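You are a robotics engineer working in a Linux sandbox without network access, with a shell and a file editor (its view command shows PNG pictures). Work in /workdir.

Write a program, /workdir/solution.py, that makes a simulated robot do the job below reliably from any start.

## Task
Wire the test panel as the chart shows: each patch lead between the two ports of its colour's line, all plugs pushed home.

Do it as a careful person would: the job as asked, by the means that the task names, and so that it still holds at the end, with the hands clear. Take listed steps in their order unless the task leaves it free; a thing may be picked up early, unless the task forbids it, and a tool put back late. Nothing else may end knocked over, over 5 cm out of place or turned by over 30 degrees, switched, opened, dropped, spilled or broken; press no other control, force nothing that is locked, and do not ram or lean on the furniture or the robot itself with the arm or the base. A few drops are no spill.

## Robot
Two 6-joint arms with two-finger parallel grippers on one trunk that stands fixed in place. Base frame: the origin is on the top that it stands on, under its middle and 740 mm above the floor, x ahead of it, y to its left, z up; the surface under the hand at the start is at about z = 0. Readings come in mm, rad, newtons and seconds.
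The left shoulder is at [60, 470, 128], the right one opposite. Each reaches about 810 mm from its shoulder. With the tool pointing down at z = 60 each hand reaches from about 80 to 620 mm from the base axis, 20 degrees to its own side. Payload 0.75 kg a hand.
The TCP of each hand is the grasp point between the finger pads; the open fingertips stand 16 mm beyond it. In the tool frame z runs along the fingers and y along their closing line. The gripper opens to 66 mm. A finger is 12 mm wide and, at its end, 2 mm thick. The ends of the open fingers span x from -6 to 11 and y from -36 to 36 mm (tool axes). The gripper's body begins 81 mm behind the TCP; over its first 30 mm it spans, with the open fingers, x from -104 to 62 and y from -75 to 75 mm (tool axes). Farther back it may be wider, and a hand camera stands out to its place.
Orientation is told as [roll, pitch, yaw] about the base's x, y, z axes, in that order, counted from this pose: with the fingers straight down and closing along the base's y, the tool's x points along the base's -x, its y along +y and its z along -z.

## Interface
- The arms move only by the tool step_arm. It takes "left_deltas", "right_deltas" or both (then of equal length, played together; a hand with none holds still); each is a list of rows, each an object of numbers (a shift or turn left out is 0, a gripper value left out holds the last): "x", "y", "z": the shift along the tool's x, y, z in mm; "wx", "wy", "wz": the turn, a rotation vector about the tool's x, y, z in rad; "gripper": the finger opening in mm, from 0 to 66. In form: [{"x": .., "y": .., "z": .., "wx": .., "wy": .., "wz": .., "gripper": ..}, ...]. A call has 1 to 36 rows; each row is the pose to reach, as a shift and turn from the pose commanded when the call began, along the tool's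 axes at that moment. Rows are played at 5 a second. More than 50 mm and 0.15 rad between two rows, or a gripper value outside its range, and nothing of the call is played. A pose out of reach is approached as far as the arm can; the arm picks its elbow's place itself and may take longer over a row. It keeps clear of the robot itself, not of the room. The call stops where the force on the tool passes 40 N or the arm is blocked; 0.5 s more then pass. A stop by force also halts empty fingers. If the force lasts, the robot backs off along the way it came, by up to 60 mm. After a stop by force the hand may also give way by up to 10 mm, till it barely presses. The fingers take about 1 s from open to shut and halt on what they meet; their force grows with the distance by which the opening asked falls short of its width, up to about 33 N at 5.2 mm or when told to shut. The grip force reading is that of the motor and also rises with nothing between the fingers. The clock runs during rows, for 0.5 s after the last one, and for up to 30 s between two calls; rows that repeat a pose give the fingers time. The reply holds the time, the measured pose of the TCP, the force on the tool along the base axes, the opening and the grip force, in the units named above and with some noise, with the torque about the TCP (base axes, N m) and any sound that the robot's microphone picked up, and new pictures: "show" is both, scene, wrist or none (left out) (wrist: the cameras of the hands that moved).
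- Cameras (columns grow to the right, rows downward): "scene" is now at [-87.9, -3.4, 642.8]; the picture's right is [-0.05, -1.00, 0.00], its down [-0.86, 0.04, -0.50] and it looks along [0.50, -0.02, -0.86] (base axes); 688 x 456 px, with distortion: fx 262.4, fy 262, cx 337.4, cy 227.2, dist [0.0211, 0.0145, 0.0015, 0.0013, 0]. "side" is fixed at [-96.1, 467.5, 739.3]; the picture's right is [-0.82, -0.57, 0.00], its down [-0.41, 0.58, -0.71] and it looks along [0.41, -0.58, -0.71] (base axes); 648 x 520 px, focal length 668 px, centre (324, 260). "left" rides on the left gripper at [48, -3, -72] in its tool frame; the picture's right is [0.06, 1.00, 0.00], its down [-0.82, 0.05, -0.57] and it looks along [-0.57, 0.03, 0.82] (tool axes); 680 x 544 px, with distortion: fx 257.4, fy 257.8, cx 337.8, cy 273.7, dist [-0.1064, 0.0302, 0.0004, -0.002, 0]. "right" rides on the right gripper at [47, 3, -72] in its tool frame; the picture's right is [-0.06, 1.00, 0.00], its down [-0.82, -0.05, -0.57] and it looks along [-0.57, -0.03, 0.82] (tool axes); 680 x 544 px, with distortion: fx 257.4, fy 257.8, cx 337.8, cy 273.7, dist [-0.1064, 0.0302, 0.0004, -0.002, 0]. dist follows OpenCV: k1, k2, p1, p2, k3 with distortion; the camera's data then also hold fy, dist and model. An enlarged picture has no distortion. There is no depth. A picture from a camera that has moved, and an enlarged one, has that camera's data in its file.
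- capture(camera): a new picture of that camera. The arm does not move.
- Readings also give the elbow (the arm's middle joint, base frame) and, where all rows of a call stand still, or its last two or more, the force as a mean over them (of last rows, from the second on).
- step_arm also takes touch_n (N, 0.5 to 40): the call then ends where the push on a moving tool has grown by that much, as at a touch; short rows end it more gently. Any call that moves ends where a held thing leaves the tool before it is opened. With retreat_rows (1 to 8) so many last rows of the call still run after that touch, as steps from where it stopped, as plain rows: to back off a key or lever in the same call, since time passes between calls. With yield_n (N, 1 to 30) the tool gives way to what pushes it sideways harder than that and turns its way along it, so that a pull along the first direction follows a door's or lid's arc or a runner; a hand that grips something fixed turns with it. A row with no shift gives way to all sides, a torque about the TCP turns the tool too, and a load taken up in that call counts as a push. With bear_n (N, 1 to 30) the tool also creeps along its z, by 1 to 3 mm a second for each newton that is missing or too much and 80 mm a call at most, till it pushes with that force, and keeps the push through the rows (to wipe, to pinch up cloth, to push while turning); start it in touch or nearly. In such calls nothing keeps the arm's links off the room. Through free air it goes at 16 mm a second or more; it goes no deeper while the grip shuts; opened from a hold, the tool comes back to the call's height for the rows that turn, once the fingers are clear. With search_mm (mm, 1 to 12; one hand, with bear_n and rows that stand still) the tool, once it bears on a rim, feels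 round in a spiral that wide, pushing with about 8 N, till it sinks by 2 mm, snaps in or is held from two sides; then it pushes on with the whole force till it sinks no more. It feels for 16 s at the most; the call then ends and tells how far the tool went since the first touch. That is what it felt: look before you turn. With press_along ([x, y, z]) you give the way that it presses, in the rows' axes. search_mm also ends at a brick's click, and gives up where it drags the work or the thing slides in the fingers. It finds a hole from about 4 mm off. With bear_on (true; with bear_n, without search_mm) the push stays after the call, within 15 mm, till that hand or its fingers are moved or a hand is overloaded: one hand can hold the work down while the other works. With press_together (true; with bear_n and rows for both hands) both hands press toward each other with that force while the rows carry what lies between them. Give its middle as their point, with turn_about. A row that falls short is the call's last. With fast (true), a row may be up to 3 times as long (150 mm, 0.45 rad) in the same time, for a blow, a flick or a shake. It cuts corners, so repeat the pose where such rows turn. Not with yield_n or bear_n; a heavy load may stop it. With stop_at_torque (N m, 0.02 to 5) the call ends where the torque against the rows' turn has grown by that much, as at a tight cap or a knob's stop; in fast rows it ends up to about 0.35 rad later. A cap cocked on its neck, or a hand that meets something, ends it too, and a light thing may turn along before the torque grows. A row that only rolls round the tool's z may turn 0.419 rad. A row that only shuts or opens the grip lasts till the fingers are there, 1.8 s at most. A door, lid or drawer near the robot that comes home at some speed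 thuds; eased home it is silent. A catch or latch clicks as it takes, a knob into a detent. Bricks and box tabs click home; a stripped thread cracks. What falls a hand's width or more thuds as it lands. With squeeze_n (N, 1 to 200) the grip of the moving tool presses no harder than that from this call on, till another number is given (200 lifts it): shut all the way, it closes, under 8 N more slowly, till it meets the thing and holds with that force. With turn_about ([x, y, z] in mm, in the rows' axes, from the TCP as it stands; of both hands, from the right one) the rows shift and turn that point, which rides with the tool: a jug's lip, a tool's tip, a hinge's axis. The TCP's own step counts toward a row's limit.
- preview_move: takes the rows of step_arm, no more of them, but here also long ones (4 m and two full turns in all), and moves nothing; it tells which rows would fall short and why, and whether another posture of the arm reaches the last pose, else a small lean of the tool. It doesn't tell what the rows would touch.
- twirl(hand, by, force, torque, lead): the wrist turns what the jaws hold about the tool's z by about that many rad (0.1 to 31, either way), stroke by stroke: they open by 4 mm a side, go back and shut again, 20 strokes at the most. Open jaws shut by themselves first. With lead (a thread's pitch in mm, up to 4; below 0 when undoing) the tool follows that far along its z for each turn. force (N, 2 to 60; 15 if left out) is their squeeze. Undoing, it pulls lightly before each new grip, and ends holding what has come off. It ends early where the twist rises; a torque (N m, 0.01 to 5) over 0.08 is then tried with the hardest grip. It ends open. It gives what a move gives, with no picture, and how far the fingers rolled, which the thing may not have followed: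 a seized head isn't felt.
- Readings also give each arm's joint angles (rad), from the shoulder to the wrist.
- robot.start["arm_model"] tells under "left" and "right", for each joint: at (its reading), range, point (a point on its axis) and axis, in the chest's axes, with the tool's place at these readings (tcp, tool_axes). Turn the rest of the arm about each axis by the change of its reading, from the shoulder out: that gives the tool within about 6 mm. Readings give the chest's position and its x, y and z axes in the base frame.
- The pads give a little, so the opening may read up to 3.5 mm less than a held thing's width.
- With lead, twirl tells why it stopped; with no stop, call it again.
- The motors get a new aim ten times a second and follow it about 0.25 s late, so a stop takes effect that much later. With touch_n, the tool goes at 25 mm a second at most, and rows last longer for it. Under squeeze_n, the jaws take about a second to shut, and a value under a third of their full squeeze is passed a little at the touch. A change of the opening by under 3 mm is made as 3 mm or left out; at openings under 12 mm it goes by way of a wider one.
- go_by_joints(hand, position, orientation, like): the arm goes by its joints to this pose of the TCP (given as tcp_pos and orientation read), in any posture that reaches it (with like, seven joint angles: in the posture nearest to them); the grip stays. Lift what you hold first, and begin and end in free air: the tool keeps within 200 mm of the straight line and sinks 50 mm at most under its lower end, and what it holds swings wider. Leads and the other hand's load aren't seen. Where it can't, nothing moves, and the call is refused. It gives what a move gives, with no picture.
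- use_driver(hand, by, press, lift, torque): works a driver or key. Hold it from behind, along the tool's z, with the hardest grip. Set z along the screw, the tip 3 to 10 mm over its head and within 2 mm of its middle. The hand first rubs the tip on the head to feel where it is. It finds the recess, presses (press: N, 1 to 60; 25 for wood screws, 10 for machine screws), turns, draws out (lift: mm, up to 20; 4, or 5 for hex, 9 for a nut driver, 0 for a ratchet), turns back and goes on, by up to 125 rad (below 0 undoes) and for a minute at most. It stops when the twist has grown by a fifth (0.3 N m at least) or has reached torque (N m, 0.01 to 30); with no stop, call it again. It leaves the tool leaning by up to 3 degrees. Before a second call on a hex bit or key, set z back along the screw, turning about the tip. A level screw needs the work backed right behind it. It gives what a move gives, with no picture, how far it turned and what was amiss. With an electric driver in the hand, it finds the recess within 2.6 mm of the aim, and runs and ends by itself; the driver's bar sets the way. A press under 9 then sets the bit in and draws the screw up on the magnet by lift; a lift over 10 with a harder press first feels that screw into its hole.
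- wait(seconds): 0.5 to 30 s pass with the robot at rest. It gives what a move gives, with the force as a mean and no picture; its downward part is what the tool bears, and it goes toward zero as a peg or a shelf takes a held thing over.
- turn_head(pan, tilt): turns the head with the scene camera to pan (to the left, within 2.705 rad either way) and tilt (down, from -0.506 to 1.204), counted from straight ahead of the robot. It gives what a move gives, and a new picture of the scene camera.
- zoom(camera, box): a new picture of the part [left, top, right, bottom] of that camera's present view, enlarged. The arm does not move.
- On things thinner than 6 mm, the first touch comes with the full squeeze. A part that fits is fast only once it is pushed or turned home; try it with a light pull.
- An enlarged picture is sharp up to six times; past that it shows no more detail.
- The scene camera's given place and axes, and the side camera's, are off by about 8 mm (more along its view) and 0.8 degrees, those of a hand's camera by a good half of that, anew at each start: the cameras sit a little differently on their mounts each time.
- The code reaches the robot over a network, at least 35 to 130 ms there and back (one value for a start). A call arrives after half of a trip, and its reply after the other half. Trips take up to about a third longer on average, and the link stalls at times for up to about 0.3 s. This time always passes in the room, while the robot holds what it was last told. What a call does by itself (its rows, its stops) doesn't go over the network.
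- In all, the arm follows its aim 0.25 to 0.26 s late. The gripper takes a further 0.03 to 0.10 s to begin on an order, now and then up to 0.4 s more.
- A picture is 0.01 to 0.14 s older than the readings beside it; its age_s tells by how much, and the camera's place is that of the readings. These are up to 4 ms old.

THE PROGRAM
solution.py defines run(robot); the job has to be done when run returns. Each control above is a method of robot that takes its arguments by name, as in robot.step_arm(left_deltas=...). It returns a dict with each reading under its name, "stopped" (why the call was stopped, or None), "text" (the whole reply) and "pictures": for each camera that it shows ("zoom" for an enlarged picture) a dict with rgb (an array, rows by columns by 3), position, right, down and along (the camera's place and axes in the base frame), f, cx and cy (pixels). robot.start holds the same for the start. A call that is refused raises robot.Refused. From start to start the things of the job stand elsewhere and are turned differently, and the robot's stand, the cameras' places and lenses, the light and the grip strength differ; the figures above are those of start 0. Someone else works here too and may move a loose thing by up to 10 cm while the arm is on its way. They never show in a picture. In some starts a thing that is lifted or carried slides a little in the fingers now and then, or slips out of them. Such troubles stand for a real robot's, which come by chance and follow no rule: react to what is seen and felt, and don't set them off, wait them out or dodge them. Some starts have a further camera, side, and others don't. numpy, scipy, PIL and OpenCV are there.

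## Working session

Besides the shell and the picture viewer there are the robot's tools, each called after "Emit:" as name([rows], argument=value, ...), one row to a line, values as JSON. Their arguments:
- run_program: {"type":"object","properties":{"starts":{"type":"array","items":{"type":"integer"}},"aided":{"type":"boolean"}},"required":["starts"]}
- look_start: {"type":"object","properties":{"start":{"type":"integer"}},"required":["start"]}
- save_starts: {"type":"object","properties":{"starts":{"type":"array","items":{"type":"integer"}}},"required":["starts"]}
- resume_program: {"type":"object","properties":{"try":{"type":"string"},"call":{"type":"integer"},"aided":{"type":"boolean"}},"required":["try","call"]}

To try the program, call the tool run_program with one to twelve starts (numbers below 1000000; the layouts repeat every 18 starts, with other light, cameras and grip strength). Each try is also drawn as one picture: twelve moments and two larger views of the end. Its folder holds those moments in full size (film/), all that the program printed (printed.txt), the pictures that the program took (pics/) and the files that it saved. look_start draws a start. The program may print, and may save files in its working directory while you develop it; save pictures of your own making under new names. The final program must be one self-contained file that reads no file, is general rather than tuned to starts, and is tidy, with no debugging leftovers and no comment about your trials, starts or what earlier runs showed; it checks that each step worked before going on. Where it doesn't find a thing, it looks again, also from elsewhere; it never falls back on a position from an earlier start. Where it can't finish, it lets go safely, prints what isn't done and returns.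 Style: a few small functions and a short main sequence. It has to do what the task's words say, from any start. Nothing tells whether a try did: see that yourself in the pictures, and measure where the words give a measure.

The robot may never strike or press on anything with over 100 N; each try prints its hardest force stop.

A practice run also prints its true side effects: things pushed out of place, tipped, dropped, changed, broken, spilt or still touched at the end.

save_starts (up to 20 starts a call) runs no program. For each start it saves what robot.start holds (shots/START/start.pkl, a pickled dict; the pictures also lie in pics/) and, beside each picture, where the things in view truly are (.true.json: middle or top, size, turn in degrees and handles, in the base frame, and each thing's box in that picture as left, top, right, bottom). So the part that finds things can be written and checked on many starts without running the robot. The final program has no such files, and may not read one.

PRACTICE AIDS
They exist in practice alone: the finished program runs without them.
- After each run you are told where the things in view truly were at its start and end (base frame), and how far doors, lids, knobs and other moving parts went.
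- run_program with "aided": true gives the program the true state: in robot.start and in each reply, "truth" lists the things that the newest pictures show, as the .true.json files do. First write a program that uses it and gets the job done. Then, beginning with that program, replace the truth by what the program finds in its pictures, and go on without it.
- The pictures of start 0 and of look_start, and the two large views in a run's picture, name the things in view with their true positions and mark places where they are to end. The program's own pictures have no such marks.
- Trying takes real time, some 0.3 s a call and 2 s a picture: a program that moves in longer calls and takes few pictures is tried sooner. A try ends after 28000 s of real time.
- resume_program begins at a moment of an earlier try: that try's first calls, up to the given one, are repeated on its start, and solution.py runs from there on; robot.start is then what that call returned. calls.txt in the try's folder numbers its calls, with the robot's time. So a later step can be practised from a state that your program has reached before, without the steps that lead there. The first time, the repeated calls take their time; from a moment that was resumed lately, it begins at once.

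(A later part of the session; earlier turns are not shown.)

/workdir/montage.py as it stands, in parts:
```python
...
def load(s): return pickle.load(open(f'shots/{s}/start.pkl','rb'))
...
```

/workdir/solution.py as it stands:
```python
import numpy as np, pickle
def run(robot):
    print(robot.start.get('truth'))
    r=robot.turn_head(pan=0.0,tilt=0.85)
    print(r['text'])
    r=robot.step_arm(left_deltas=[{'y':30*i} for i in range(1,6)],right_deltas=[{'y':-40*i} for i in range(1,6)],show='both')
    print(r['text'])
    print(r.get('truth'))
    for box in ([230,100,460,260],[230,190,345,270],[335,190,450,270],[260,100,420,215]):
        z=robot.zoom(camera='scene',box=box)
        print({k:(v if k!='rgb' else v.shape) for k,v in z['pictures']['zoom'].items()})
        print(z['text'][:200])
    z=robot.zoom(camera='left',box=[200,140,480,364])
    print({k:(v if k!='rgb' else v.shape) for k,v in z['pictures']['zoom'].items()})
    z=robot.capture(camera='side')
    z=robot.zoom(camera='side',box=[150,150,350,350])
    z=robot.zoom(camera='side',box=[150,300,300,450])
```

Emit:
run_program(starts=[0], aided=true)

```text
start 0: the program ran to its end; ended at 4 s after 10 calls; force stops 0; side effects: none; picture: runs/002_start0/film.png
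truly, at the start (base frame, mm): red patch lead middle [216.0, -22.0, 4.0]; red panel plug middle [316.0, -25.0, 6.0], turned -101.0 degrees; red panel plug middle [301.0, -69.0, 7.0], turned -106.0 degrees; yellow patch lead middle [141.0, 160.0, 3.0]; yellow panel plug middle [237.0, 188.0, 7.0], turned -88.0 degrees; yellow panel plug middle [239.0, 139.0, 7.0], turned -89.0 degrees; green patch lead middle [218.0, 36.0, 4.0]; green panel plug middle [313.0, 68.0, 6.0], turned -83.0 degrees; green panel plug middle [315.0, 24.0, 7.0], turned -86.0 degrees; blue patch lead middle [314.0, -284.0, 3.0]; blue panel plug middle [413.0, -282.0, 7.0], turned -103.0 degrees; blue panel plug middle [402.0, -329.0, 7.0], turned -103.0 degrees; white patch lead middle [231.0, 120.0, 3.0]; white panel plug middle [326.0, 150.0, 7.0], turned -87.0 degrees; white panel plug middle [329.0, 102.0, 7.0], turned -86.0 degrees; black patch lead middle [223.0, -145.0, 3.0]
truly, at the end (base frame, mm): red patch lead middle [216.0, -22.0, 4.0]; red panel plug middle [316.0, -25.0, 6.0], turned -101.0 degrees; red panel plug middle [301.0, -69.0, 7.0], turned -106.0 degrees; yellow patch lead middle [141.0, 160.0, 3.0]; yellow panel plug middle [237.0, 188.0, 7.0], turned -88.0 degrees; yellow panel plug middle [239.0, 139.0, 7.0], turned -89.0 degrees; green patch lead middle [218.0, 36.0, 4.0]; green panel plug middle [313.0, 68.0, 6.0], turned -83.0 degrees; green panel plug middle [315.0, 24.0, 7.0], turned -86.0 degrees; blue patch lead middle [314.0, -284.0, 3.0]; blue panel plug middle [413.0, -282.0, 7.0], turned -103.0 degrees; blue panel plug middle [402.0, -329.0, 7.0], turned -103.0 degrees; white patch lead middle [231.0, 120.0, 3.0]; white panel plug middle [326.0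, 150.0, 7.0], turned -87.0 degrees; white panel plug middle [329.0, 102.0, 7.0], turned -86.0 degrees; black patch lead middle [223.0, -145.0, 3.0]
-323.0, 6.0], [390.0, -277.0, 6.0], [265.0, -255.0, 2.0]], 'top_z': 6.0}, {'name': 'blue panel plug', 'centre': [413.0, -282.0, 7.0], 'size': [13.0, 13.0, 52.0], 'yaw': -103.0, 'tilt': 90, 'foot_top_z': [0.0, 13.0]}, {'name': 'blue panel plug', 'centre': [402.0, -329.0, 7.0], 'size': [13.0, 13.0, 52.0], 'yaw': -103.0, 'tilt': 90, 'foot_top_z': [0.0, 13.0]}, {'name': 'white patch lead', 'centre': [231.0, 120.0, 3.0], 'corners': [[182.0, 139.0, 2.0], [179.0, 98.0, 2.0], [305.0, 100.0, 6.0], [302.0, 148.0, 6.0]], 'top_z': 6.0}, {'name': 'white panel plug', 'centre': [326.0, 150.0, 7.0], 'size': [13.0, 13.0, 52.0], 'yaw': -87.0, 'tilt': 90, 'foot_top_z': [0.0, 13.0]}, {'name': 'white panel plug', 'centre': [329.0, 102.0, 7.0], 'size': [13.0, 13.0, 52.0], 'yaw': -86.0, 'tilt': 90, 'foot_top_z': [0.0, 13.0]}, {'name': 'black patch lead', 'centre': [223.0, -145.0, 3.0], 'corners': [[165.0, -145.0, 2.0], [287.0, -186.0, 6.0], [299.0, -140.0, 6.0], [182.0, -111.0, 2.0]], 'top_z': 6.0}]
{'position': array([-75.,   0., 658.]), 'right': array([ 5.e-04, -1.e+00,  0.e+00]), 'down': array([-7.517e-01, -3.000e-04, -6.595e-01]), 'along': array([ 6.595e-01,  3.000e-04, -7.517e-01]), 'f': 742.9, 'cx': 323.4, 'cy': 359.2, 'age_s': 0.101, 'rgb': (452, 688, 3)}
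2.83 times; it has an f, cx and cy of its own
{'position': array([-75.,   0., 658.]), 'right': array([ 5.e-04, -1.e+00,  0.e+00]), 'down': array([-7.517e-01, -3.000e-04, -6.595e-01]), 'along': array([ 6.595e-01,  3.000e-04, -7.517e-01]), 'f': 1482.2, 'cx': 625.1, 'cy': 210.4, 'age_s': 0.101, 'rgb': (452, 688, 3)}
5.65 times; it has an f, cx and cy of its own
{'position': array([-75.,   0., 658.]), 'right': array([ 5.e-04, -1.e+00,  0.e+00]), 'down': array([-7.517e-01, -3.000e-04, -6.595e-01]), 'along': array([ 6.595e-01,  3.000e-04, -7.517e-01]), 'f': 1482.2, 'cx': 34.5, 'cy': 210.4, 'age_s': 0.092, 'rgb': (452, 688, 3)}
5.65 times; it has an f, cx and cy of its own
{'position': array([-75.,   0., 658.]), 'right': array([ 5.e-04, -1.e+00,  0.e+00]), 'down': array([-7.517e-01, -3.000e-04, -6.595e-01]), 'along': array([ 6.595e-01,  3.000e-04, -7.517e-01]), 'f': 1034.4, 'cx': 334.1, 'cy': 500.4, 'age_s': 0.092, 'rgb': (452, 688, 3)}
3.94 times; it has an f, cx and cy of its own
{'position': array([305.3, 376.7, 320.4]), 'right': array([-0.0587,  0.9982,  0.0069]), 'down': array([0.8282, 0.0448, 0.5586]), 'along': array([ 0.5573,  0.0385, -0.8294]), 'f': 590.2, 'cx': 332.5, 'cy': 327.1, 'age_s': 0.096, 'rgb': (545, 680, 3)}
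```

```bash
cd /workdir; ls runs/*/ runs/*/pics; cat runs/002_start0/calls.txt; cut -c1-400 runs/002_start0/printed.txt | head -60
```

```text
runs/002_start0/:
calls.txt
film
film.png
pics
printed.txt
solution.py

runs/002_start0/pics:
000_left.json
000_left.png
000_right.json
000_right.png
000_scene.json
000_scene.png
000_side.json
000_side.png
001_scene.json
001_scene.png
002_left.json
002_left.png
002_right.json
002_right.png
002_scene.json
002_scene.png
003_zoom.json
003_zoom.png
004_zoom.json
004_zoom.png
005_zoom.json
005_zoom.png
006_zoom.json
006_zoom.png
007_zoom.json
007_zoom.png
008_side.json
008_side.png
009_zoom.json
009_zoom.png
010_zoom.json
010_zoom.png
1 1.2 s turn_head
2 2.9 s step_arm
3 3.1 s zoom
4 3.2 s zoom
5 3.2 s zoom
6 3.4 s zoom
7 3.5 s zoom
8 3.5 s capture
9 3.6 s zoom
10 3.8 s zoom
[{'name': 'red patch lead', 'centre': [216.0, -22.0, 4.0], 'corners': [[156.0, -23.0, 2.0], [278.0, -62.0, 6.0], [293.0, -21.0, 6.0], [165.0, 10.0, 3.0]], 'top_z': 6.0}, {'name': 'red panel plug', 'centre': [316.0, -25.0, 6.0], 'size': [13.0, 13.0, 52.0], 'yaw': -101.0, 'tilt': 90, 'foot_top_z': [-1.0, 14.0]}, {'name': 'red panel plug', 'centre': [301.0, -69.0, 7.0], 'size': [13.0, 13.0, 52.0], 'y
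time_s: 1.2
left_tcp_pos: [349.5, 230.9, 251.5]
left_orientation: [0.009, 0.007, 0.0]
left_wrist_force: [-1.0, -0.1, 0.2]
left_ft_torque: [0.03, 0.07, 0.0]
left_grip_width: 65.9
left_finger_force: 0.1
left_joint angles: [0.691, 0.065, 0.0, 1.414, -0.002, 1.674, 0.689]
left_elbow: [121.0, 420.0, 424.2]
right_tcp_pos: [332.0, -123.7, 278.1]
right_orientation: [-0.01, 0.009, 0.002]
right_wrist_force: [-2.0, -3.1, -3.6]
right_ft_torque: [0.06, -0.11, -0.01]
right_grip_width: 65.9
right_finger_force: 0.1
right_joint angles: [0.904, 0.34, 0.0, 0.937, 0.002, 1.878, 0.902]
right_elbow: [156.2, -346.9, 391.0]
chest position: [0.0, -0.1, 127.9]
chest axes: [[1.0, 0.0, 0.0], [0.0, 1.0, 0.0], [0.0, 0.0, 1.0]]
head pan, tilt: [0.0, 0.85]
time_s: 2.9
left_tcp_pos: [350.5, 380.1, 247.5]
left_orientation: [0.009, 0.021, 0.0]
left_wrist_force: [4.4, -1.7, 3.5]
left_ft_torque: [0.12, 0.16, 0.03]
left_grip_width: 65.9
left_finger_force: 0.0
left_joint angles: [0.3, -0.168, 0.0, 1.693, -0.002, 1.639, 0.3]
left_elbow: [69.0, 466.8, 434.0]
right_tcp_pos: [338.2, -321.7, 277.1]
right_orientation: [-0.01, 0.025, 0.002]
right_wrist_force: [4.7, 3.7, 3.4]
right_ft_torque: [-0.07, 0.1, -0.03]
right_grip_width: 65.9
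right_finger_force: 0.0
right_joint angles: [0.489, -0.117, 0.0, 1.543, 0.003, 1.744, 0.487]
right_elbow: [81.0, -459.0, 433.0]
left joints allow a turn about the tool's z of: [3.316, -2.618]
right joints allow a turn about the tool's z of: [2.443, -3.491]
chest position: [0.0, -0.1, 127.9]
chest axes: [[1.0, 0.0, 0.0], [0.0, 1.0, 0.0], [0.0, 0.0, 1.0]]
head pan, tilt: [0.0, 0.85]
[{'name': 'red patch lead', 'centre': [216.0, -22.0, 4.0], 'corners': [[156.0, -23.0, 2.0], [278.0, -62.0, 6.0], [293.0, -21.0, 6.0], [165.0, 10.0, 3.0]], 'top_z': 6.0}, {'name': 'red panel plug', 'centre': [316.0, -25.0, 6.0], 'size': [13.0, 13.0, 52.0], 'yaw': -101.0, 'tilt': 90, 'foot_top_z': [-1.0, 14.0]}, {'name': 'red panel plug', 'centre': [301.0, -69.0, 7.0], 'size': [13.0, 13.0, 52.0], 'y
{'position': array([-75.,   0., 658.]), 'right': array([ 5.e-04, -1.e+00,  0.e+00]), 'down': array([-7.517e-01, -3.000e-04, -6.595e-01]), 'along': array([ 6.595e-01,  3.000e-04, -7.517e-01]), 'f': 742.9, 'cx': 323.4, 'cy': 359.2, 'age_s': 0.101, 'rgb': (452, 688, 3)}
2.83 times; it has an f, cx and cy of its own
{'position': array([-75.,   0., 658.]), 'right': array([ 5.e-04, -1.e+00,  0.e+00]), 'down': array([-7.517e-01, -3.000e-04, -6.595e-01]), 'along': array([ 6.595e-01,  3.000e-04, -7.517e-01]), 'f': 1482.2, 'cx': 625.1, 'cy': 210.4, 'age_s': 0.101, 'rgb': (452, 688, 3)}
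5.65 times; it has an f, cx and cy of its own
{'position': array([-75.,   0., 658.]), 'right': array([ 5.e-04, -1.e+00,  0.e+00]), 'down': array([-7.517e-01, -3.000e-04, -6.595e-01]), 'along': array([ 6.595e-01,  3.000e-04, -7.517e-01]), 'f': 1482.2, 'cx': 34.5, 'cy': 210.4, 'age_s': 0.092, 'rgb': (452, 688, 3)}
5.65 times; it has an f, cx and cy of its own
{'position': array([-75.,   0., 658.]), 'right': array([ 5.e-04, -1.e+00,  0.e+00]), 'down': array([-7.517e-01, -3.000e-04, -6.595e-01]), 'along': array([ 6.595e-01,  3.000e-04, -7.517e-01]), 'f': 1034.4, 'cx': 334.1, 'cy': 500.4, 'age_s': 0.092, 'rgb': (452, 688, 3)}
3.94 times; it has an f, cx and cy of its own
{'position': array([305.3, 376.7, 320.4]), 'right': array([-0.0587,  0.9982,  0.0069]), 'down': array([0.8282, 0.0448, 0.5586]), 'along': array([ 0.5573,  0.0385, -0.8294]), 'f': 590.2, 'cx': 332.5, 'cy': 327.1, 'age_s': 0.096, 'rgb': (545, 680, 3)}
```

```bash
cd /workdir; cat > mont.py <<'E'
import sys, cv2, numpy as np
def mont(out, files, cols=2, w=None, label=True):
    ims=[]
    for f in files:
        im=cv2.imread(f) if isinstance(f,str) else f
        if w: im=cv2.resize(im,(w,int(im.shape[0]*w/im.shape[1])),interpolation=cv2.INTER_AREA)
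        if label and isinstance(f,str): im=im.copy(); cv2.putText(im,f.split('/')[-1],(3,14),0,0.5,(0,255,255),1)
        ims.append(im)
    H=max(i.shape[0] for i in ims); W=max(i.shape[1] for i in ims)
    rows=(len(ims)+cols-1)//cols
    M=np.zeros((rows*H,cols*W,3),np.uint8)
    for k,i in enumerate(ims): M[k//cols*H:k//cols*H+i.shape[0],k%cols*W:k%cols*W+i.shape[1]]=i
    cv2.imwrite(out,M)
if __name__=='__main__':
    mont(sys.argv[1],sys.argv[4:],int(sys.argv[2]),int(sys.argv[3]) or None)
E
P=runs/002_start0/pics; python3 mont.py view/a.png 2 0 $P/003_zoom.png $P/006_zoom.png $P/004_zoom.png $P/005_zoom.png $P/009_zoom.png $P/010_zoom.png
```

```text
(no output)
```

View /workdir/view/a.png

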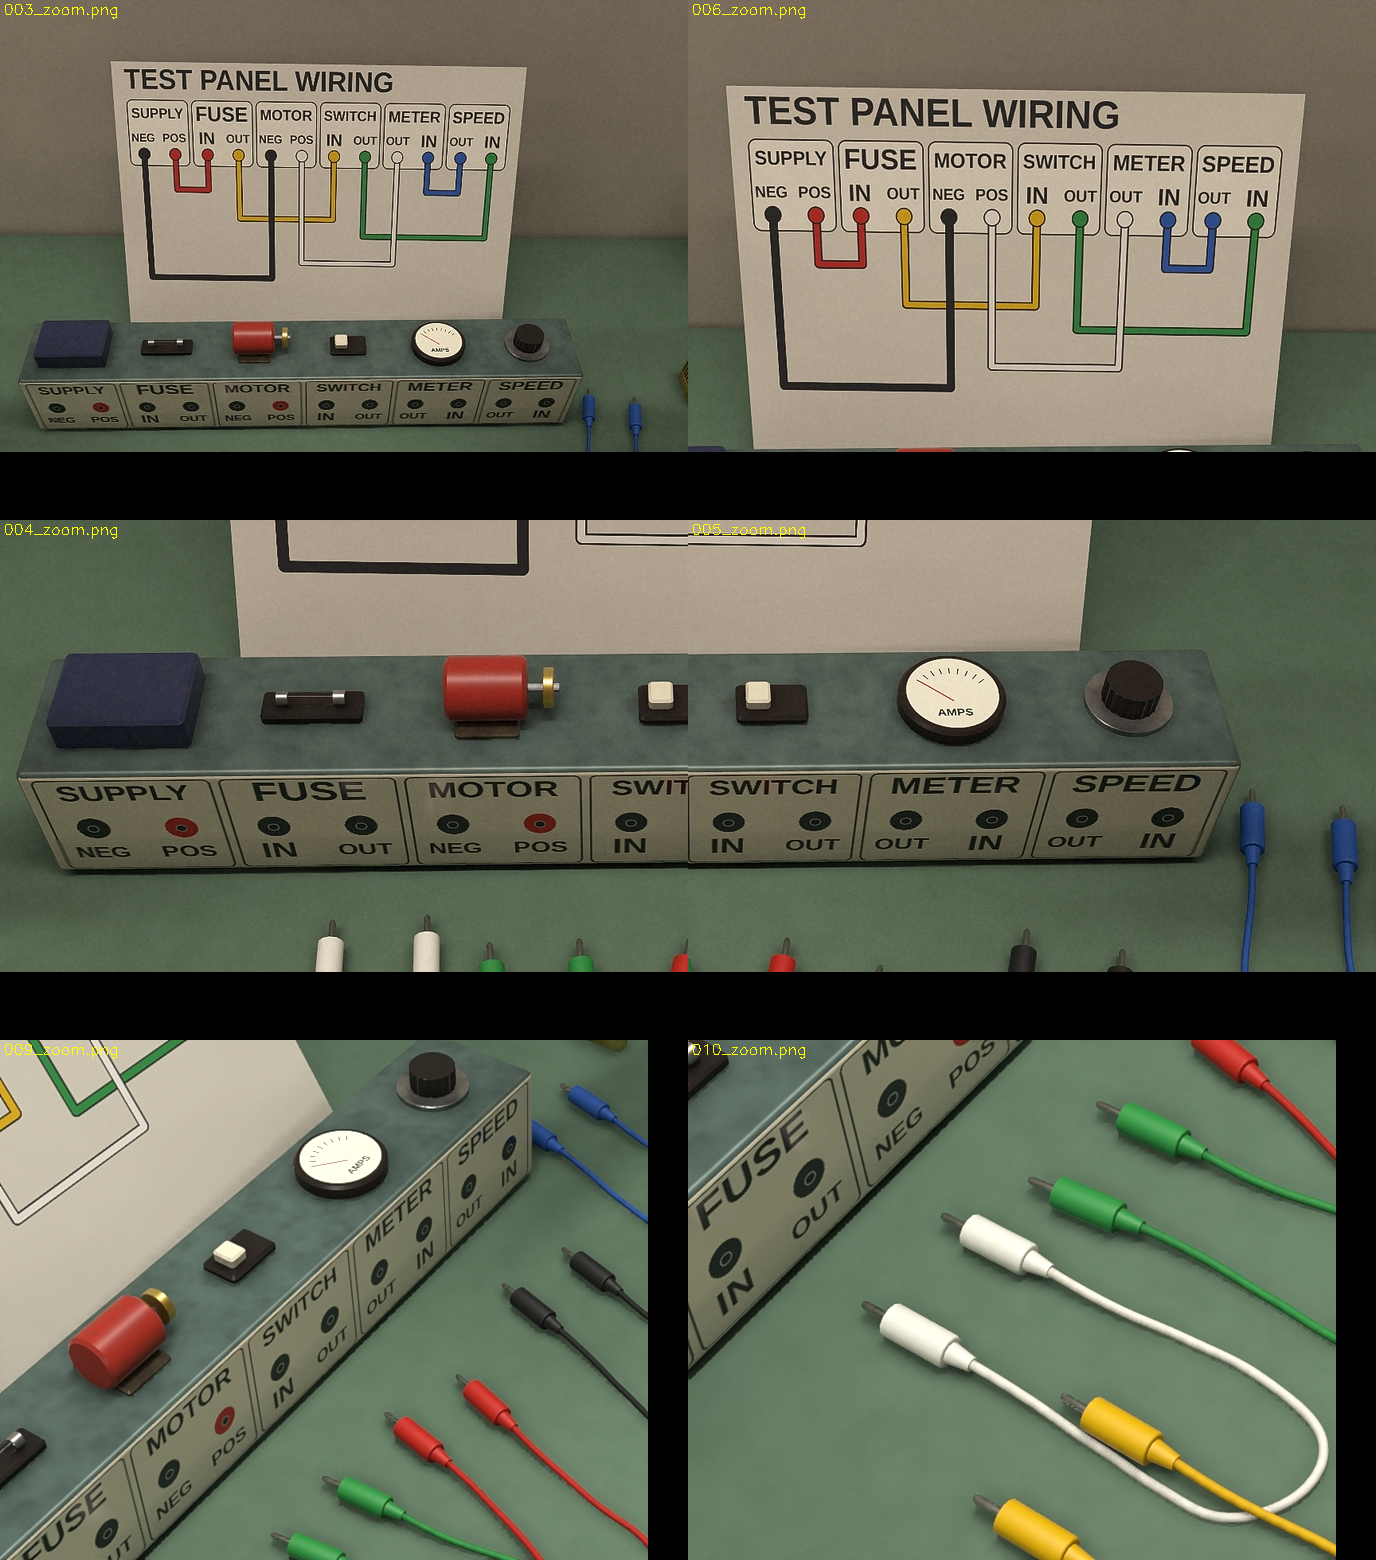

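```bash
cd /workdir; mkdir -p dev; cat > dev/base.py <<'E'
import numpy as np, cv2, pickle, time, os
from scipy.spatial.transform import Rotation as Rot
DOWN=np.diag([-1.,1.,-1.])
def rot(v): return Rot.from_rotvec(v).as_matrix()
def rotvec(R): return Rot.from_matrix(R).as_rotvec()
def pose(R,p):
    T=np.eye(4); T[:3,:3]=R; T[:3,3]=p; return T
def inv(T): return pose(T[:3,:3].T,-T[:3,:3].T@T[:3,3])
def tool_R(yaw,tilt,roll=0.):
    return rot([0,0,yaw])@rot([roll,0,0])@rot([0,-tilt,0])@DOWN
def read_pose(r,h):
    return pose(Rot.from_euler('xyz',r[h+'_orientation']).as_matrix()@DOWN, r[h+'_tcp_pos'])
class Kin:
    def __init__(s,start,h):
        m=start['arm_model'][h]; use=[0,1,3,4,5,6]; s.use=use
        s.at=np.array(m['at'])[use]; s.rng=np.array(m['range'])[use]
        s.pt=np.array(m['point'])[use]+np.array(start['chest position']); s.ax=np.array(m['axis'])[use]
        s.ax/=np.linalg.norm(s.ax,axis=1)[:,None]
        s.T0=pose(Rot.from_matrix(np.array(m['tool_axes']).T).as_matrix(),np.array(m['tcp'])+np.array(start['chest position']))
    def fk(s,q,jac=False):
        T=np.eye(4); A=[];P=[]
        for a,p,d in zip(s.ax,s.pt,q-s.at):
            A.append(T[:3,:3]@a); P.append(T[:3,:3]@p+T[:3,3])
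            R=cv2.Rodrigues(a*d)[0]; T=T@pose(R,p-R@p)
        T=T@s.T0
        if not jac: return T
        A=np.array(A);P=np.array(P)
        return T,np.vstack([np.cross(A,T[:3,3]-P).T,A.T])
    def ik(s,G,q):
        q=np.array(q,float); W=np.array([1,1,1,200,200,200.])
        for i in range(60):
            T,J=s.fk(q,True); e=np.r_[G[:3,3]-T[:3,3],rotvec(G[:3,:3]@T[:3,:3].T)]*W
            if np.abs(e).max()<0.01: return q,True
            J=J*W[:,None]; d=np.linalg.solve(J.T@J+25*np.eye(6),J.T@e)
            q=np.clip(q+d*min(1,0.4/np.abs(d).max()),s.rng[:,0],s.rng[:,1])
        return q,False
E
cat > dev/e1.py <<'E'
LOG=[]
def rec(tag,r,extra=None):
    LOG.append((tag,{k:v for k,v in r.items() if k!='pictures'},extra))
class Hand:
    def __init__(s,robot,h):
        s.robot=robot; s.h=h; s.r=robot.start; s.cmd=read_pose(s.r,h)
    def go(s,G,grip=None,speed=25,hold=0,tag='',**kw):
        D=inv(s.cmd)@G; v=D[:3,3]; w=rotvec(D[:3,:3])
        n=int(max(1,np.ceil(np.linalg.norm(v)/speed),np.ceil(np.linalg.norm(w)/0.1)))
        rows=[dict(zip(('x','y','z','wx','wy','wz'),map(float,np.r_[v,w]*min(i,n)/n))) for i in range(1,n+1+hold)]
        if grip is not None:
            for r in rows: r['gripper']=grip
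        s.r=s.robot.step_arm(**{s.h+'_deltas':rows},**kw); s.cmd=G.copy(); rec(tag,s.r,G.copy())
        if s.r['stopped']: print('STOP',s.r['text'])
        return s.r
def run(robot):
    print(os.getcwd(), os.path.exists('/workdir/dev/base.py'))
    L=Hand(robot,'left'); R=Hand(robot,'right')
    R.go(pose(tool_R(0,0),[300,-330,250]))
    t=np.radians(20)
    L.go(pose(tool_R(0,t),[280,150,120]),show='wrist')
    robot.zoom(camera='left',box=[226,180,452,360])
    L.go(pose(tool_R(0,t),[340,150,60]),show='both')
    robot.zoom(camera='scene',box=[190,100,380,260])
    robot.zoom(camera='side',box=[0,150,350,450])
    for g in (66,40,20,13,0):
        L.go(L.cmd,grip=g,hold=3,show='wrist',tag='grip')
        robot.zoom(camera='left',box=[226,180,452,360])
    for ax in range(3):
        for sgn in [1]*8+[-1]*16+[1]*8:
            G=L.cmd.copy(); G[ax,3]+=1.5*sgn
            L.go(G,tag=f'step{ax}')
    robot.wait(seconds=2)
    pickle.dump(LOG,open('log.pkl','wb'))
E
cat dev/base.py dev/e1.py > solution.py
```

```text
(no output)
```

Emit:
run_program(starts=[0])

```text
start 0: the program ran to its end; ended at 94 s after 113 calls; force stops 0; side effects: none; picture: runs/003_start0/film.png
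truly, at the start (base frame, mm): red patch lead middle [216.0, -22.0, 4.0]; red panel plug middle [316.0, -25.0, 6.0], turned -101.0 degrees; red panel plug middle [301.0, -69.0, 7.0], turned -106.0 degrees; yellow patch lead middle [141.0, 160.0, 3.0]; yellow panel plug middle [237.0, 188.0, 7.0], turned -88.0 degrees; yellow panel plug middle [239.0, 139.0, 7.0], turned -89.0 degrees; green patch lead middle [218.0, 36.0, 4.0]; green panel plug middle [313.0, 68.0, 6.0], turned -83.0 degrees; green panel plug middle [315.0, 24.0, 7.0], turned -86.0 degrees; blue patch lead middle [314.0, -284.0, 3.0]; blue panel plug middle [413.0, -282.0, 7.0], turned -103.0 degrees; blue panel plug middle [402.0, -329.0, 7.0], turned -103.0 degrees; white patch lead middle [231.0, 120.0, 3.0]; white panel plug middle [326.0, 150.0, 7.0], turned -87.0 degrees; white panel plug middle [329.0, 102.0, 7.0], turned -86.0 degrees; black patch lead middle [223.0, -145.0, 3.0]
truly, at the end (base frame, mm): red patch lead middle [216.0, -22.0, 4.0]; red panel plug middle [316.0, -25.0, 6.0], turned -101.0 degrees; red panel plug middle [301.0, -69.0, 7.0], turned -106.0 degrees; yellow patch lead middle [141.0, 160.0, 3.0]; yellow panel plug middle [237.0, 188.0, 7.0], turned -88.0 degrees; yellow panel plug middle [239.0, 139.0, 7.0], turned -89.0 degrees; green patch lead middle [218.0, 36.0, 4.0]; green panel plug middle [313.0, 68.0, 6.0], turned -83.0 degrees; green panel plug middle [315.0, 24.0, 7.0], turned -86.0 degrees; blue patch lead middle [314.0, -284.0, 3.0]; blue panel plug middle [413.0, -282.0, 7.0], turned -103.0 degrees; blue panel plug middle [402.0, -329.0, 7.0], turned -103.0 degrees; white patch lead middle [231.0, 120.0, 3.0]; white panel plug middle [326.0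, 150.0, 7.0], turned -87.0 degrees; white panel plug middle [329.0, 102.0, 7.0], turned -86.0 degrees; black patch lead middle [223.0, -145.0, 3.0]
/workdir/runs/003_start0 True
```

```bash
cd /workdir; P=runs/003_start0/pics; ls $P/*.png | xargs -n1 basename | tr '\n' ' '; python3 mont.py view/a.png 2 0 $P/002_left.png $P/004_left.png $P/005_zoom.png $P/006_zoom.png $P/008_zoom.png $P/014_zoom.png
python3 - <<'E'
import sys; sys.path.insert(0,'dev')
from base import *
L=pickle.load(open('runs/003_start0/log.pkl','rb'))
st=pickle.load(open('shots/0/start.pkl','rb')); K=Kin(st,'left')
np.set_printoptions(precision=1,suppress=True,linewidth=200)
for tag,r,G in L[1::2]:
    T=read_pose(r,'left'); q=np.array(r['left_joint angles'])[K.use]
    qc,ok=K.ik(G,q)
    print(tag,G[:3,3],T[:3,3]-G[:3,3],np.degrees(rotvec(T[:3,:3]@G[:3,:3].T)),'dq',(q-qc)*1000,'fk',K.fk(q)[:3,3]-T[:3,3],'F',np.array(r['left_wrist_force']))
E
```

```text
000_left.png 000_right.png 000_scene.png 000_side.png 002_left.png 003_zoom.png 004_left.png 004_scene.png 005_zoom.png 006_zoom.png 007_left.png 008_zoom.png 009_left.png 010_zoom.png 011_left.png 013_zoom.png 014_left.png 015_zoom.png 016_left.png 017_zoom.png  [280. 150. 120.] [ 1.1 -0.9  5.3] [-0.5 -0.1  0.2] dq [-1.8 -7.7 -7.1  3.6  5.  -2.1] fk [-0.4  0.1 -0.4] F [ 0.6 -1.4  2.2]
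grip [340. 150.  60.] [-1.6  0.6  3.2] [ 0.1 -0.1  0.3] dq [ 4.  -7.2 -0.1 -1.2  9.6  5.8] fk [ 0.1 -0.3 -0.3] F [-2.   3.2  0.1]
grip [340. 150.  60.] [ 0.  -1.2  3.6] [-0.3 -0.4  0. ] dq [ 4.  -7.2 -2.1 -3.2  2.6  5.8] fk [-0.4 -0.3  0.1] F [-2.1  1.9 -0.8]
grip [340. 150.  60.] [ 0.4 -1.1  3.8] [-0.3 -0.4  0.1] dq [ 4.  -5.2 -4.1 -3.2  2.6  5.8] fk [-0.5 -0.8 -0.3] F [-1.4  2.   0.4]
step0 [343. 150.  60.] [-0.8  0.   3.9] [-0.2 -0.4  0.2] dq [ 3.5 -9.9  0.9 -5.   4.5  7.7] fk [ 0.2 -0.1  0.1] F [-2.   1.8  1.4]
step0 [346. 150.  60.] [-1.5  1.   2.3] [ 0.1 -0.3  0. ] dq [ 3.9 -7.6  5.  -6.8  4.4  9.5] fk [ 0.2  0.1 -0.3] F [-2.7  4.6 -0.1]
step0 [349. 150.  60.] [-2.6  1.8  2. ] [ 0.2 -0.2  0.1] dq [  5.3 -10.3  10.3  -6.7   4.1  11.5] fk [-0.1  0.1 -0.4] F [-3.5  4.4 -0.2]
step0 [352. 150.  60.] [-2.3  2.4  0.9] [ 0.2 -0.2  0.2] dq [ 2.6 -8.1 10.6 -7.5  1.8 11.4] fk [ 0.6  0.1 -0.2] F [-3.3  3.7  0.1]
step0 [349. 150.  60.] [1.1 2.1 1. ] [ 0.2 -0.2  0.2] dq [-3.7 -1.3  2.2 -5.6  2.1  3.5] fk [ 0.3  0.2 -0.9] F [-1.6  1.8  0.4]
step0 [346. 150.  60.] [2.3 0.4 1. ] [ 0.1 -0.2  0.2] dq [-3.1  3.4 -5.  -3.8  2.3  0.6] fk [-0.1 -0.1 -0.9] F [ 1.5 -0.2  0.7]
step0 [343. 150.  60.] [ 2.2 -1.7  0.4] [-0.1 -0.2  0.1] dq [ -0.5   6.1 -11.1  -2.    1.5   2.7] fk [ 0.  -0.6  0.3] F [ 1.6 -2.8  1.2]
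step0 [340. 150.  60.] [ 1.7 -1.1 -1.7] [0.2 0.  0.2] dq [-2.  10.8 -9.1 -1.2  1.6  3.8] fk [ 0.3  0.  -0.2] F [ 1.6 -2.8  0.3]
step0 [337. 150.  60.] [ 1.7 -0.6 -3.6] [0.4 0.1 0.3] dq [-1.6 15.4 -9.  -1.5  1.6  2.8] fk [ 0.  -0.3 -0.2] F [ 2.3 -3.2 -0.5]
step0 [334. 150.  60.] [ 1.9 -1.1 -4.7] [0.5 0.2 0.2] dq [ -1.2  18.  -10.8  -3.7   1.6   3.8] fk [ 0.2 -0.2  0.5] F [ 3.1 -4.2  0. ]
step0 [331. 150.  60.] [ 1.8 -0.6 -6.3] [0.8 0.3 0.2] dq [-1.8 22.5 -8.6 -3.   1.5  3.8] fk [-0.2  0.4 -0.5] F [ 3.3 -4.7 -0.8]
step0 [328. 150.  60.] [ 0.4 -0.7 -6.8] [0.8 0.3 0.2] dq [ 1.5 22.  -6.2 -3.3  1.4  6.7] fk [-0.2  0.2 -0.4] F [ 3.1 -4.5 -0.5]
step0 [331. 150.  60.] [-2.3  0.2 -6.9] [0.9 0.3 0.2] dq [ 6.2 17.5  0.4 -7.   1.5 12.8] fk [ 0.4 -0.1 -0.2] F [ 1.7 -2.6 -1. ]
step0 [334. 150.  60.] [-2.4  1.7 -6.2] [ 1.   0.3 -0.1] dq [ 5.8 13.   7.2 -6.7  1.6 10.8] fk [-0.5  0.2 -1. ] F [-0.8  1.6 -2.2]
step0 [337. 150.  60.] [-2.   1.6 -4.1] [ 0.8  0.1 -0. ] dq [ 4.4  8.4  5.  -6.5  2.6  7.8] fk [ 0.  -0.  -0.6] F [-2.6  2.3 -2.5]
step0 [340. 150.  60.] [-1.2  0.7 -1.5] [0.5 0.  0.1] dq [ 4.   3.8  2.9 -7.2  2.6  6.8] fk [ 0.   0.1 -0.7] F [-2.   4.5 -1.4]
step1 [340. 153.  60.] [ 0.3 -1.  -1.4] [0.4 0.  0.3] dq [ 2.3 10.8 -9.6 -6.8  7.2  8.5] fk [ 0.8 -0.1 -0.2] F [ 1.  -3.  -0.4]
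step1 [340. 156.  60.] [ 0.7 -1.9 -3.3] [0.5 0.1 0.2] dq [  3.7  15.8 -13.   -6.3   6.8   9.4] fk [ 0.4 -0.4  0.6] F [ 2.4 -3.5  1. ]
step1 [340. 159.  60.] [-1. -1. -7.] [1.  0.4 0.2] dq [ 6.2 22.7 -7.3 -5.9  4.4 10.4] fk [ 0.1 -0.4 -0.1] F [ 3.6 -4.5 -0.6]
step1 [340. 162.  60.] [ 0.4 -0.6 -7.4] [1.  0.4 0.2] dq [ 1.7 24.6 -8.5 -5.5  3.9  6.5] fk [ 0.2  0.1 -0.1] F [ 2.6 -5.7 -1.4]
step1 [340. 159.  60.] [ 0.3  2.6 -7.4] [1.  0.4 0.1] dq [-2.8 17.7  1.7 -5.9 -0.6  3.4] fk [ 0.3 -0.1 -0.1] F [ 2.  -1.5 -0.8]
step1 [340. 156.  60.] [-1.1  4.1 -6.6] [0.9 0.4 0. ] dq [-1.3  8.8 12.  -6.3 -3.2  2.4] fk [-0.2 -0.  -0.1] F [-1.   1.7 -2.6]
step1 [340. 153.  60.] [-0.3  3.1 -3.1] [0.5 0.1 0.1] dq [-2.7  1.8 10.4 -6.8 -4.8  2.5] fk [ 0.3  0.2 -0.3] F [-1.4  3.2 -1.7]
step1 [340. 150.  60.] [ 0.3  3.4 -0.8] [ 0.2 -0.1  0.1] dq [-3.  -5.2 11.9 -7.2 -5.4  1.8] fk [-0.1 -0.1 -0. ] F [-1.1  4.  -1.2]
step1 [340. 147.  60.] [0.2 2.5 1.8] [-0.1 -0.4  0.1] dq [ -2.3 -10.2  10.5  -7.7  -3.1   4.1] fk [ 0.2  0.4 -0.1] F [-3.1  5.2 -1.4]
step1 [340. 144.  60.] [0.  2.7 2.3] [-0.1 -0.4 -0. ] dq [ -1.5 -10.3  10.2  -8.2  -2.8   3.4] fk [ 0.2 -0.  -0.5] F [-3.4  5.3 -0.7]
step1 [340. 141.  60.] [0.2 2.4 2.2] [-0.1 -0.4 -0. ] dq [ -0.7 -10.3   8.9  -8.7  -4.5   4.9] fk [ 0.2 -0.6  0.1] F [-3.5  5.7 -0.7]
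step1 [340. 138.  60.] [0.5 2.7 2.3] [-0.1 -0.4 -0. ] dq [ -2.8 -10.5   9.7  -7.3  -3.3   2.5] fk [ 0.2  0.1 -0.2] F [-2.   4.4 -1.2]
step1 [340. 141.  60.] [ 0.5 -0.6  2. ] [-0.1 -0.4 -0. ] dq [ 1.3 -1.3 -1.1 -6.7  1.5  4.9] fk [ 0.1  0.5 -0.8] F [-0.4  0.7  0.2]
step1 [340. 144.  60.] [ 1.1 -2.4  1.4] [ 0.  -0.3  0.1] dq [  3.4   5.7 -10.9  -6.2   6.2   7.3] fk [ 0.   0.1 -0.5] F [ 0.6 -3.4  0.5]
step1 [340. 147.  60.] [ 0.7 -1.6 -1.8] [ 0.4 -0.1  0.2] dq [  4.7  12.8 -10.5  -5.7   4.9  10.1] fk [-0.3 -0.8 -0.4] F [ 1.5 -3.9  0.4]
step1 [340. 150.  60.] [ 0.6 -1.  -4.6] [0.8 0.2 0.2] dq [ 2.  19.8 -9.1 -5.2  6.6  6.8] fk [-0.   0.5 -1. ] F [ 3.6 -5.3 -0.9]
step2 [340. 150.  63.] [ 0.  -0.1 -8.3] [0.9 0.3 0.1] dq [ 2.  23.  -3.1 -8.2 -3.9 10.3] fk [ 0.4 -0.3  0. ] F [ 1.7 -3.1 -2.9]
step2 [340. 150.  66.] [ -0.4   0.7 -10. ] [1.1 0.4 0.1] dq [ 2.  24.   1.  -7.  -5.4  7.7] fk [-0.  -0.3  0.1] F [ 1.7 -1.9 -2.7]
step2 [340. 150.  69.] [ -1.2   2.  -10.6] [1.1 0.5 0.1] dq [ 2.  22.   5.2 -6.9 -2.9  8.2] fk [-0.1 -0.1  0.2] F [ 0.9 -1.5 -3.3]
step2 [340. 150.  72.] [ -1.5   2.6 -12.2] [1.3 0.6 0.1] dq [ 2.  25.9  5.5 -7.6 -3.5  9.5] fk [ 0.2 -0.5  0.1] F [ 0.3 -0.3 -3.1]
step2 [340. 150.  69.] [-1.4  2.2 -8.5] [1.2 0.6 0.2] dq [ 2.  21.   1.2 -4.9  5.1  5.2] fk [ 0.1 -0.1 -0.6] F [ 0.8 -2.9 -1.6]
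step2 [340. 150.  66.] [-0.5  0.9 -5.1] [0.9 0.4 0. ] dq [ 2.  14.  -3.  -2.   5.6  0.7] fk [-0.2 -0.4  0. ] F [-0.2 -2.6 -0.2]
step2 [340. 150.  63.] [ 0.1 -0.4 -1.6] [0.5 0.2 0.1] dq [ 2.   9.  -7.1 -1.1  7.1 -0.7] fk [-0.  -0.3 -0.2] F [ 0.1 -3.3 -0.2]
step2 [340. 150.  60.] [ 0.8 -0.8  0.7] [ 0.2 -0.1  0.1] dq [-0.   3.8 -7.1 -1.2  6.6  1.7] fk [ 0.1  0.3 -0.3] F [ 2.3 -3.2  1.7]
step2 [340. 150.  57.] [ 1.1 -0.7  2.4] [-0.1 -0.3  0.2] dq [-0.  -1.4 -6.  -4.2  4.   4.1] fk [ 0.4 -0.1  0.1] F [ 1.2 -2.3  1.4]
step2 [340. 150.  54.] [ 1.9 -1.7  5.4] [-0.5 -0.5  0.1] dq [-0.  -6.7 -6.8 -4.1  2.5  4.5] fk [ 0.1  0.  -0.4] F [ 1.  -1.7  1.2]
step2 [340. 150.  51.] [ 1.7 -2.   5.7] [-0.5 -0.5  0.1] dq [ -0.   -7.1 -10.5  -3.    5.9   3.8] fk [ 0.6 -0.2  0.4] F [1.2 0.  1.6]
step2 [340. 150.  48.] [ 2.  -1.8  7.1] [-0.6 -0.6  0.2] dq [ -0.   -8.6 -10.1  -2.8   9.2   4.1] fk [ 0.1  0.2 -0.6] F [ 0.6 -0.8  2.4]
step2 [340. 150.  51.] [ 1.8 -1.6  3.6] [-0.4 -0.5  0.2] dq [-0.  -3.1 -4.5 -6.  -1.1  8.8] fk [ 0.1  0.2 -0.7] F [ 0.9 -1.4  1.5]
step2 [340. 150.  54.] [ 1.3 -0.7  0. ] [-0.2 -0.4  0.2] dq [-0.   2.3 -0.8 -9.2 -4.5 11.6] fk [ 0.2  0.2 -0.2] F [1.1 0.2 0.4]
step2 [340. 150.  57.] [ 0.4  0.5 -3.2] [ 0.3 -0.1  0.1] dq [-0.   7.6  3.  -7.2 -4.   8.2] fk [-0.1  0.5 -0.4] F [-0.9  1.5 -2.1]
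step2 [340. 150.  60.] [-0.3  1.8 -6.1] [0.6 0.1 0.1] dq [-0.  12.8  4.9 -8.2 -4.4  8.8] fk [ 0.2 -0.  -0.2] F [-0.9  2.3 -1.1][ WARN:0@0.073] global loadsave.cpp:275 findDecoder imread_('runs/003_start0/pics/014_zoom.png'): can't open/read file: check file path/integrity
Traceback (most recent call last):
  File "/workdir/mont.py", line 15, in <module>
    mont(sys.argv[1],sys.argv[4:],int(sys.argv[2]),int(sys.argv[3]) or None)
    ~~~~^^^^^^^^^^^^^^^^^^^^^^^^^^^^^^^^^^^^^^^^^^^^^^^^^^^^^^^^^^^^^^^^^^^^
  File "/workdir/mont.py", line 7, in mont
    if label and isinstance(f,str): im=im.copy(); cv2.putText(im,f.split('/')[-1],(3,14),0,0.5,(0,255,255),1)
                                       ^^^^^^^
AttributeError: 'NoneType' object has no attribute 'copy'
```

View /workdir/view/a.png

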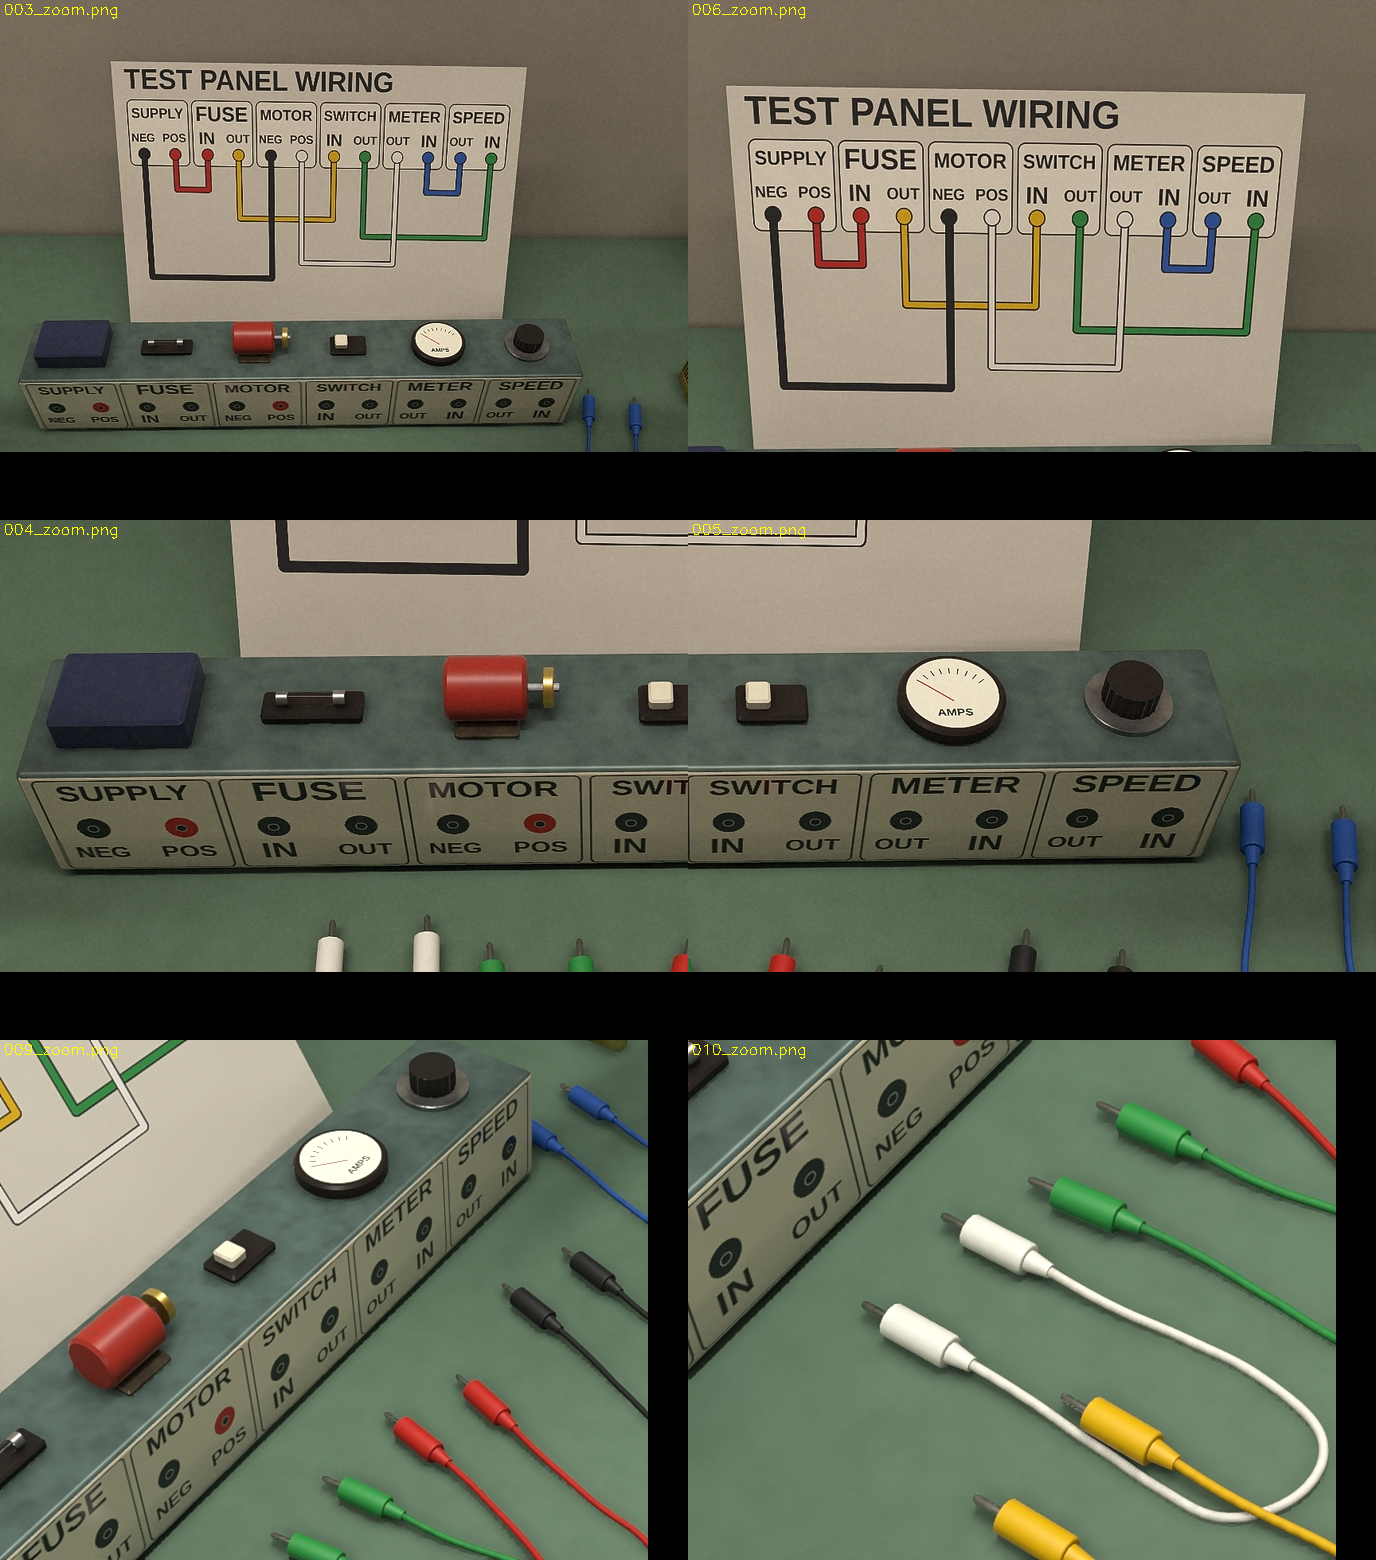

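```bash
cd /workdir; P=runs/003_start0/pics; python3 mont.py view/a.png 2 0 $P/002_left.png $P/004_left.png $P/005_zoom.png $P/006_zoom.png $P/008_zoom.png $P/015_zoom.png
```

```text
(no output)
```

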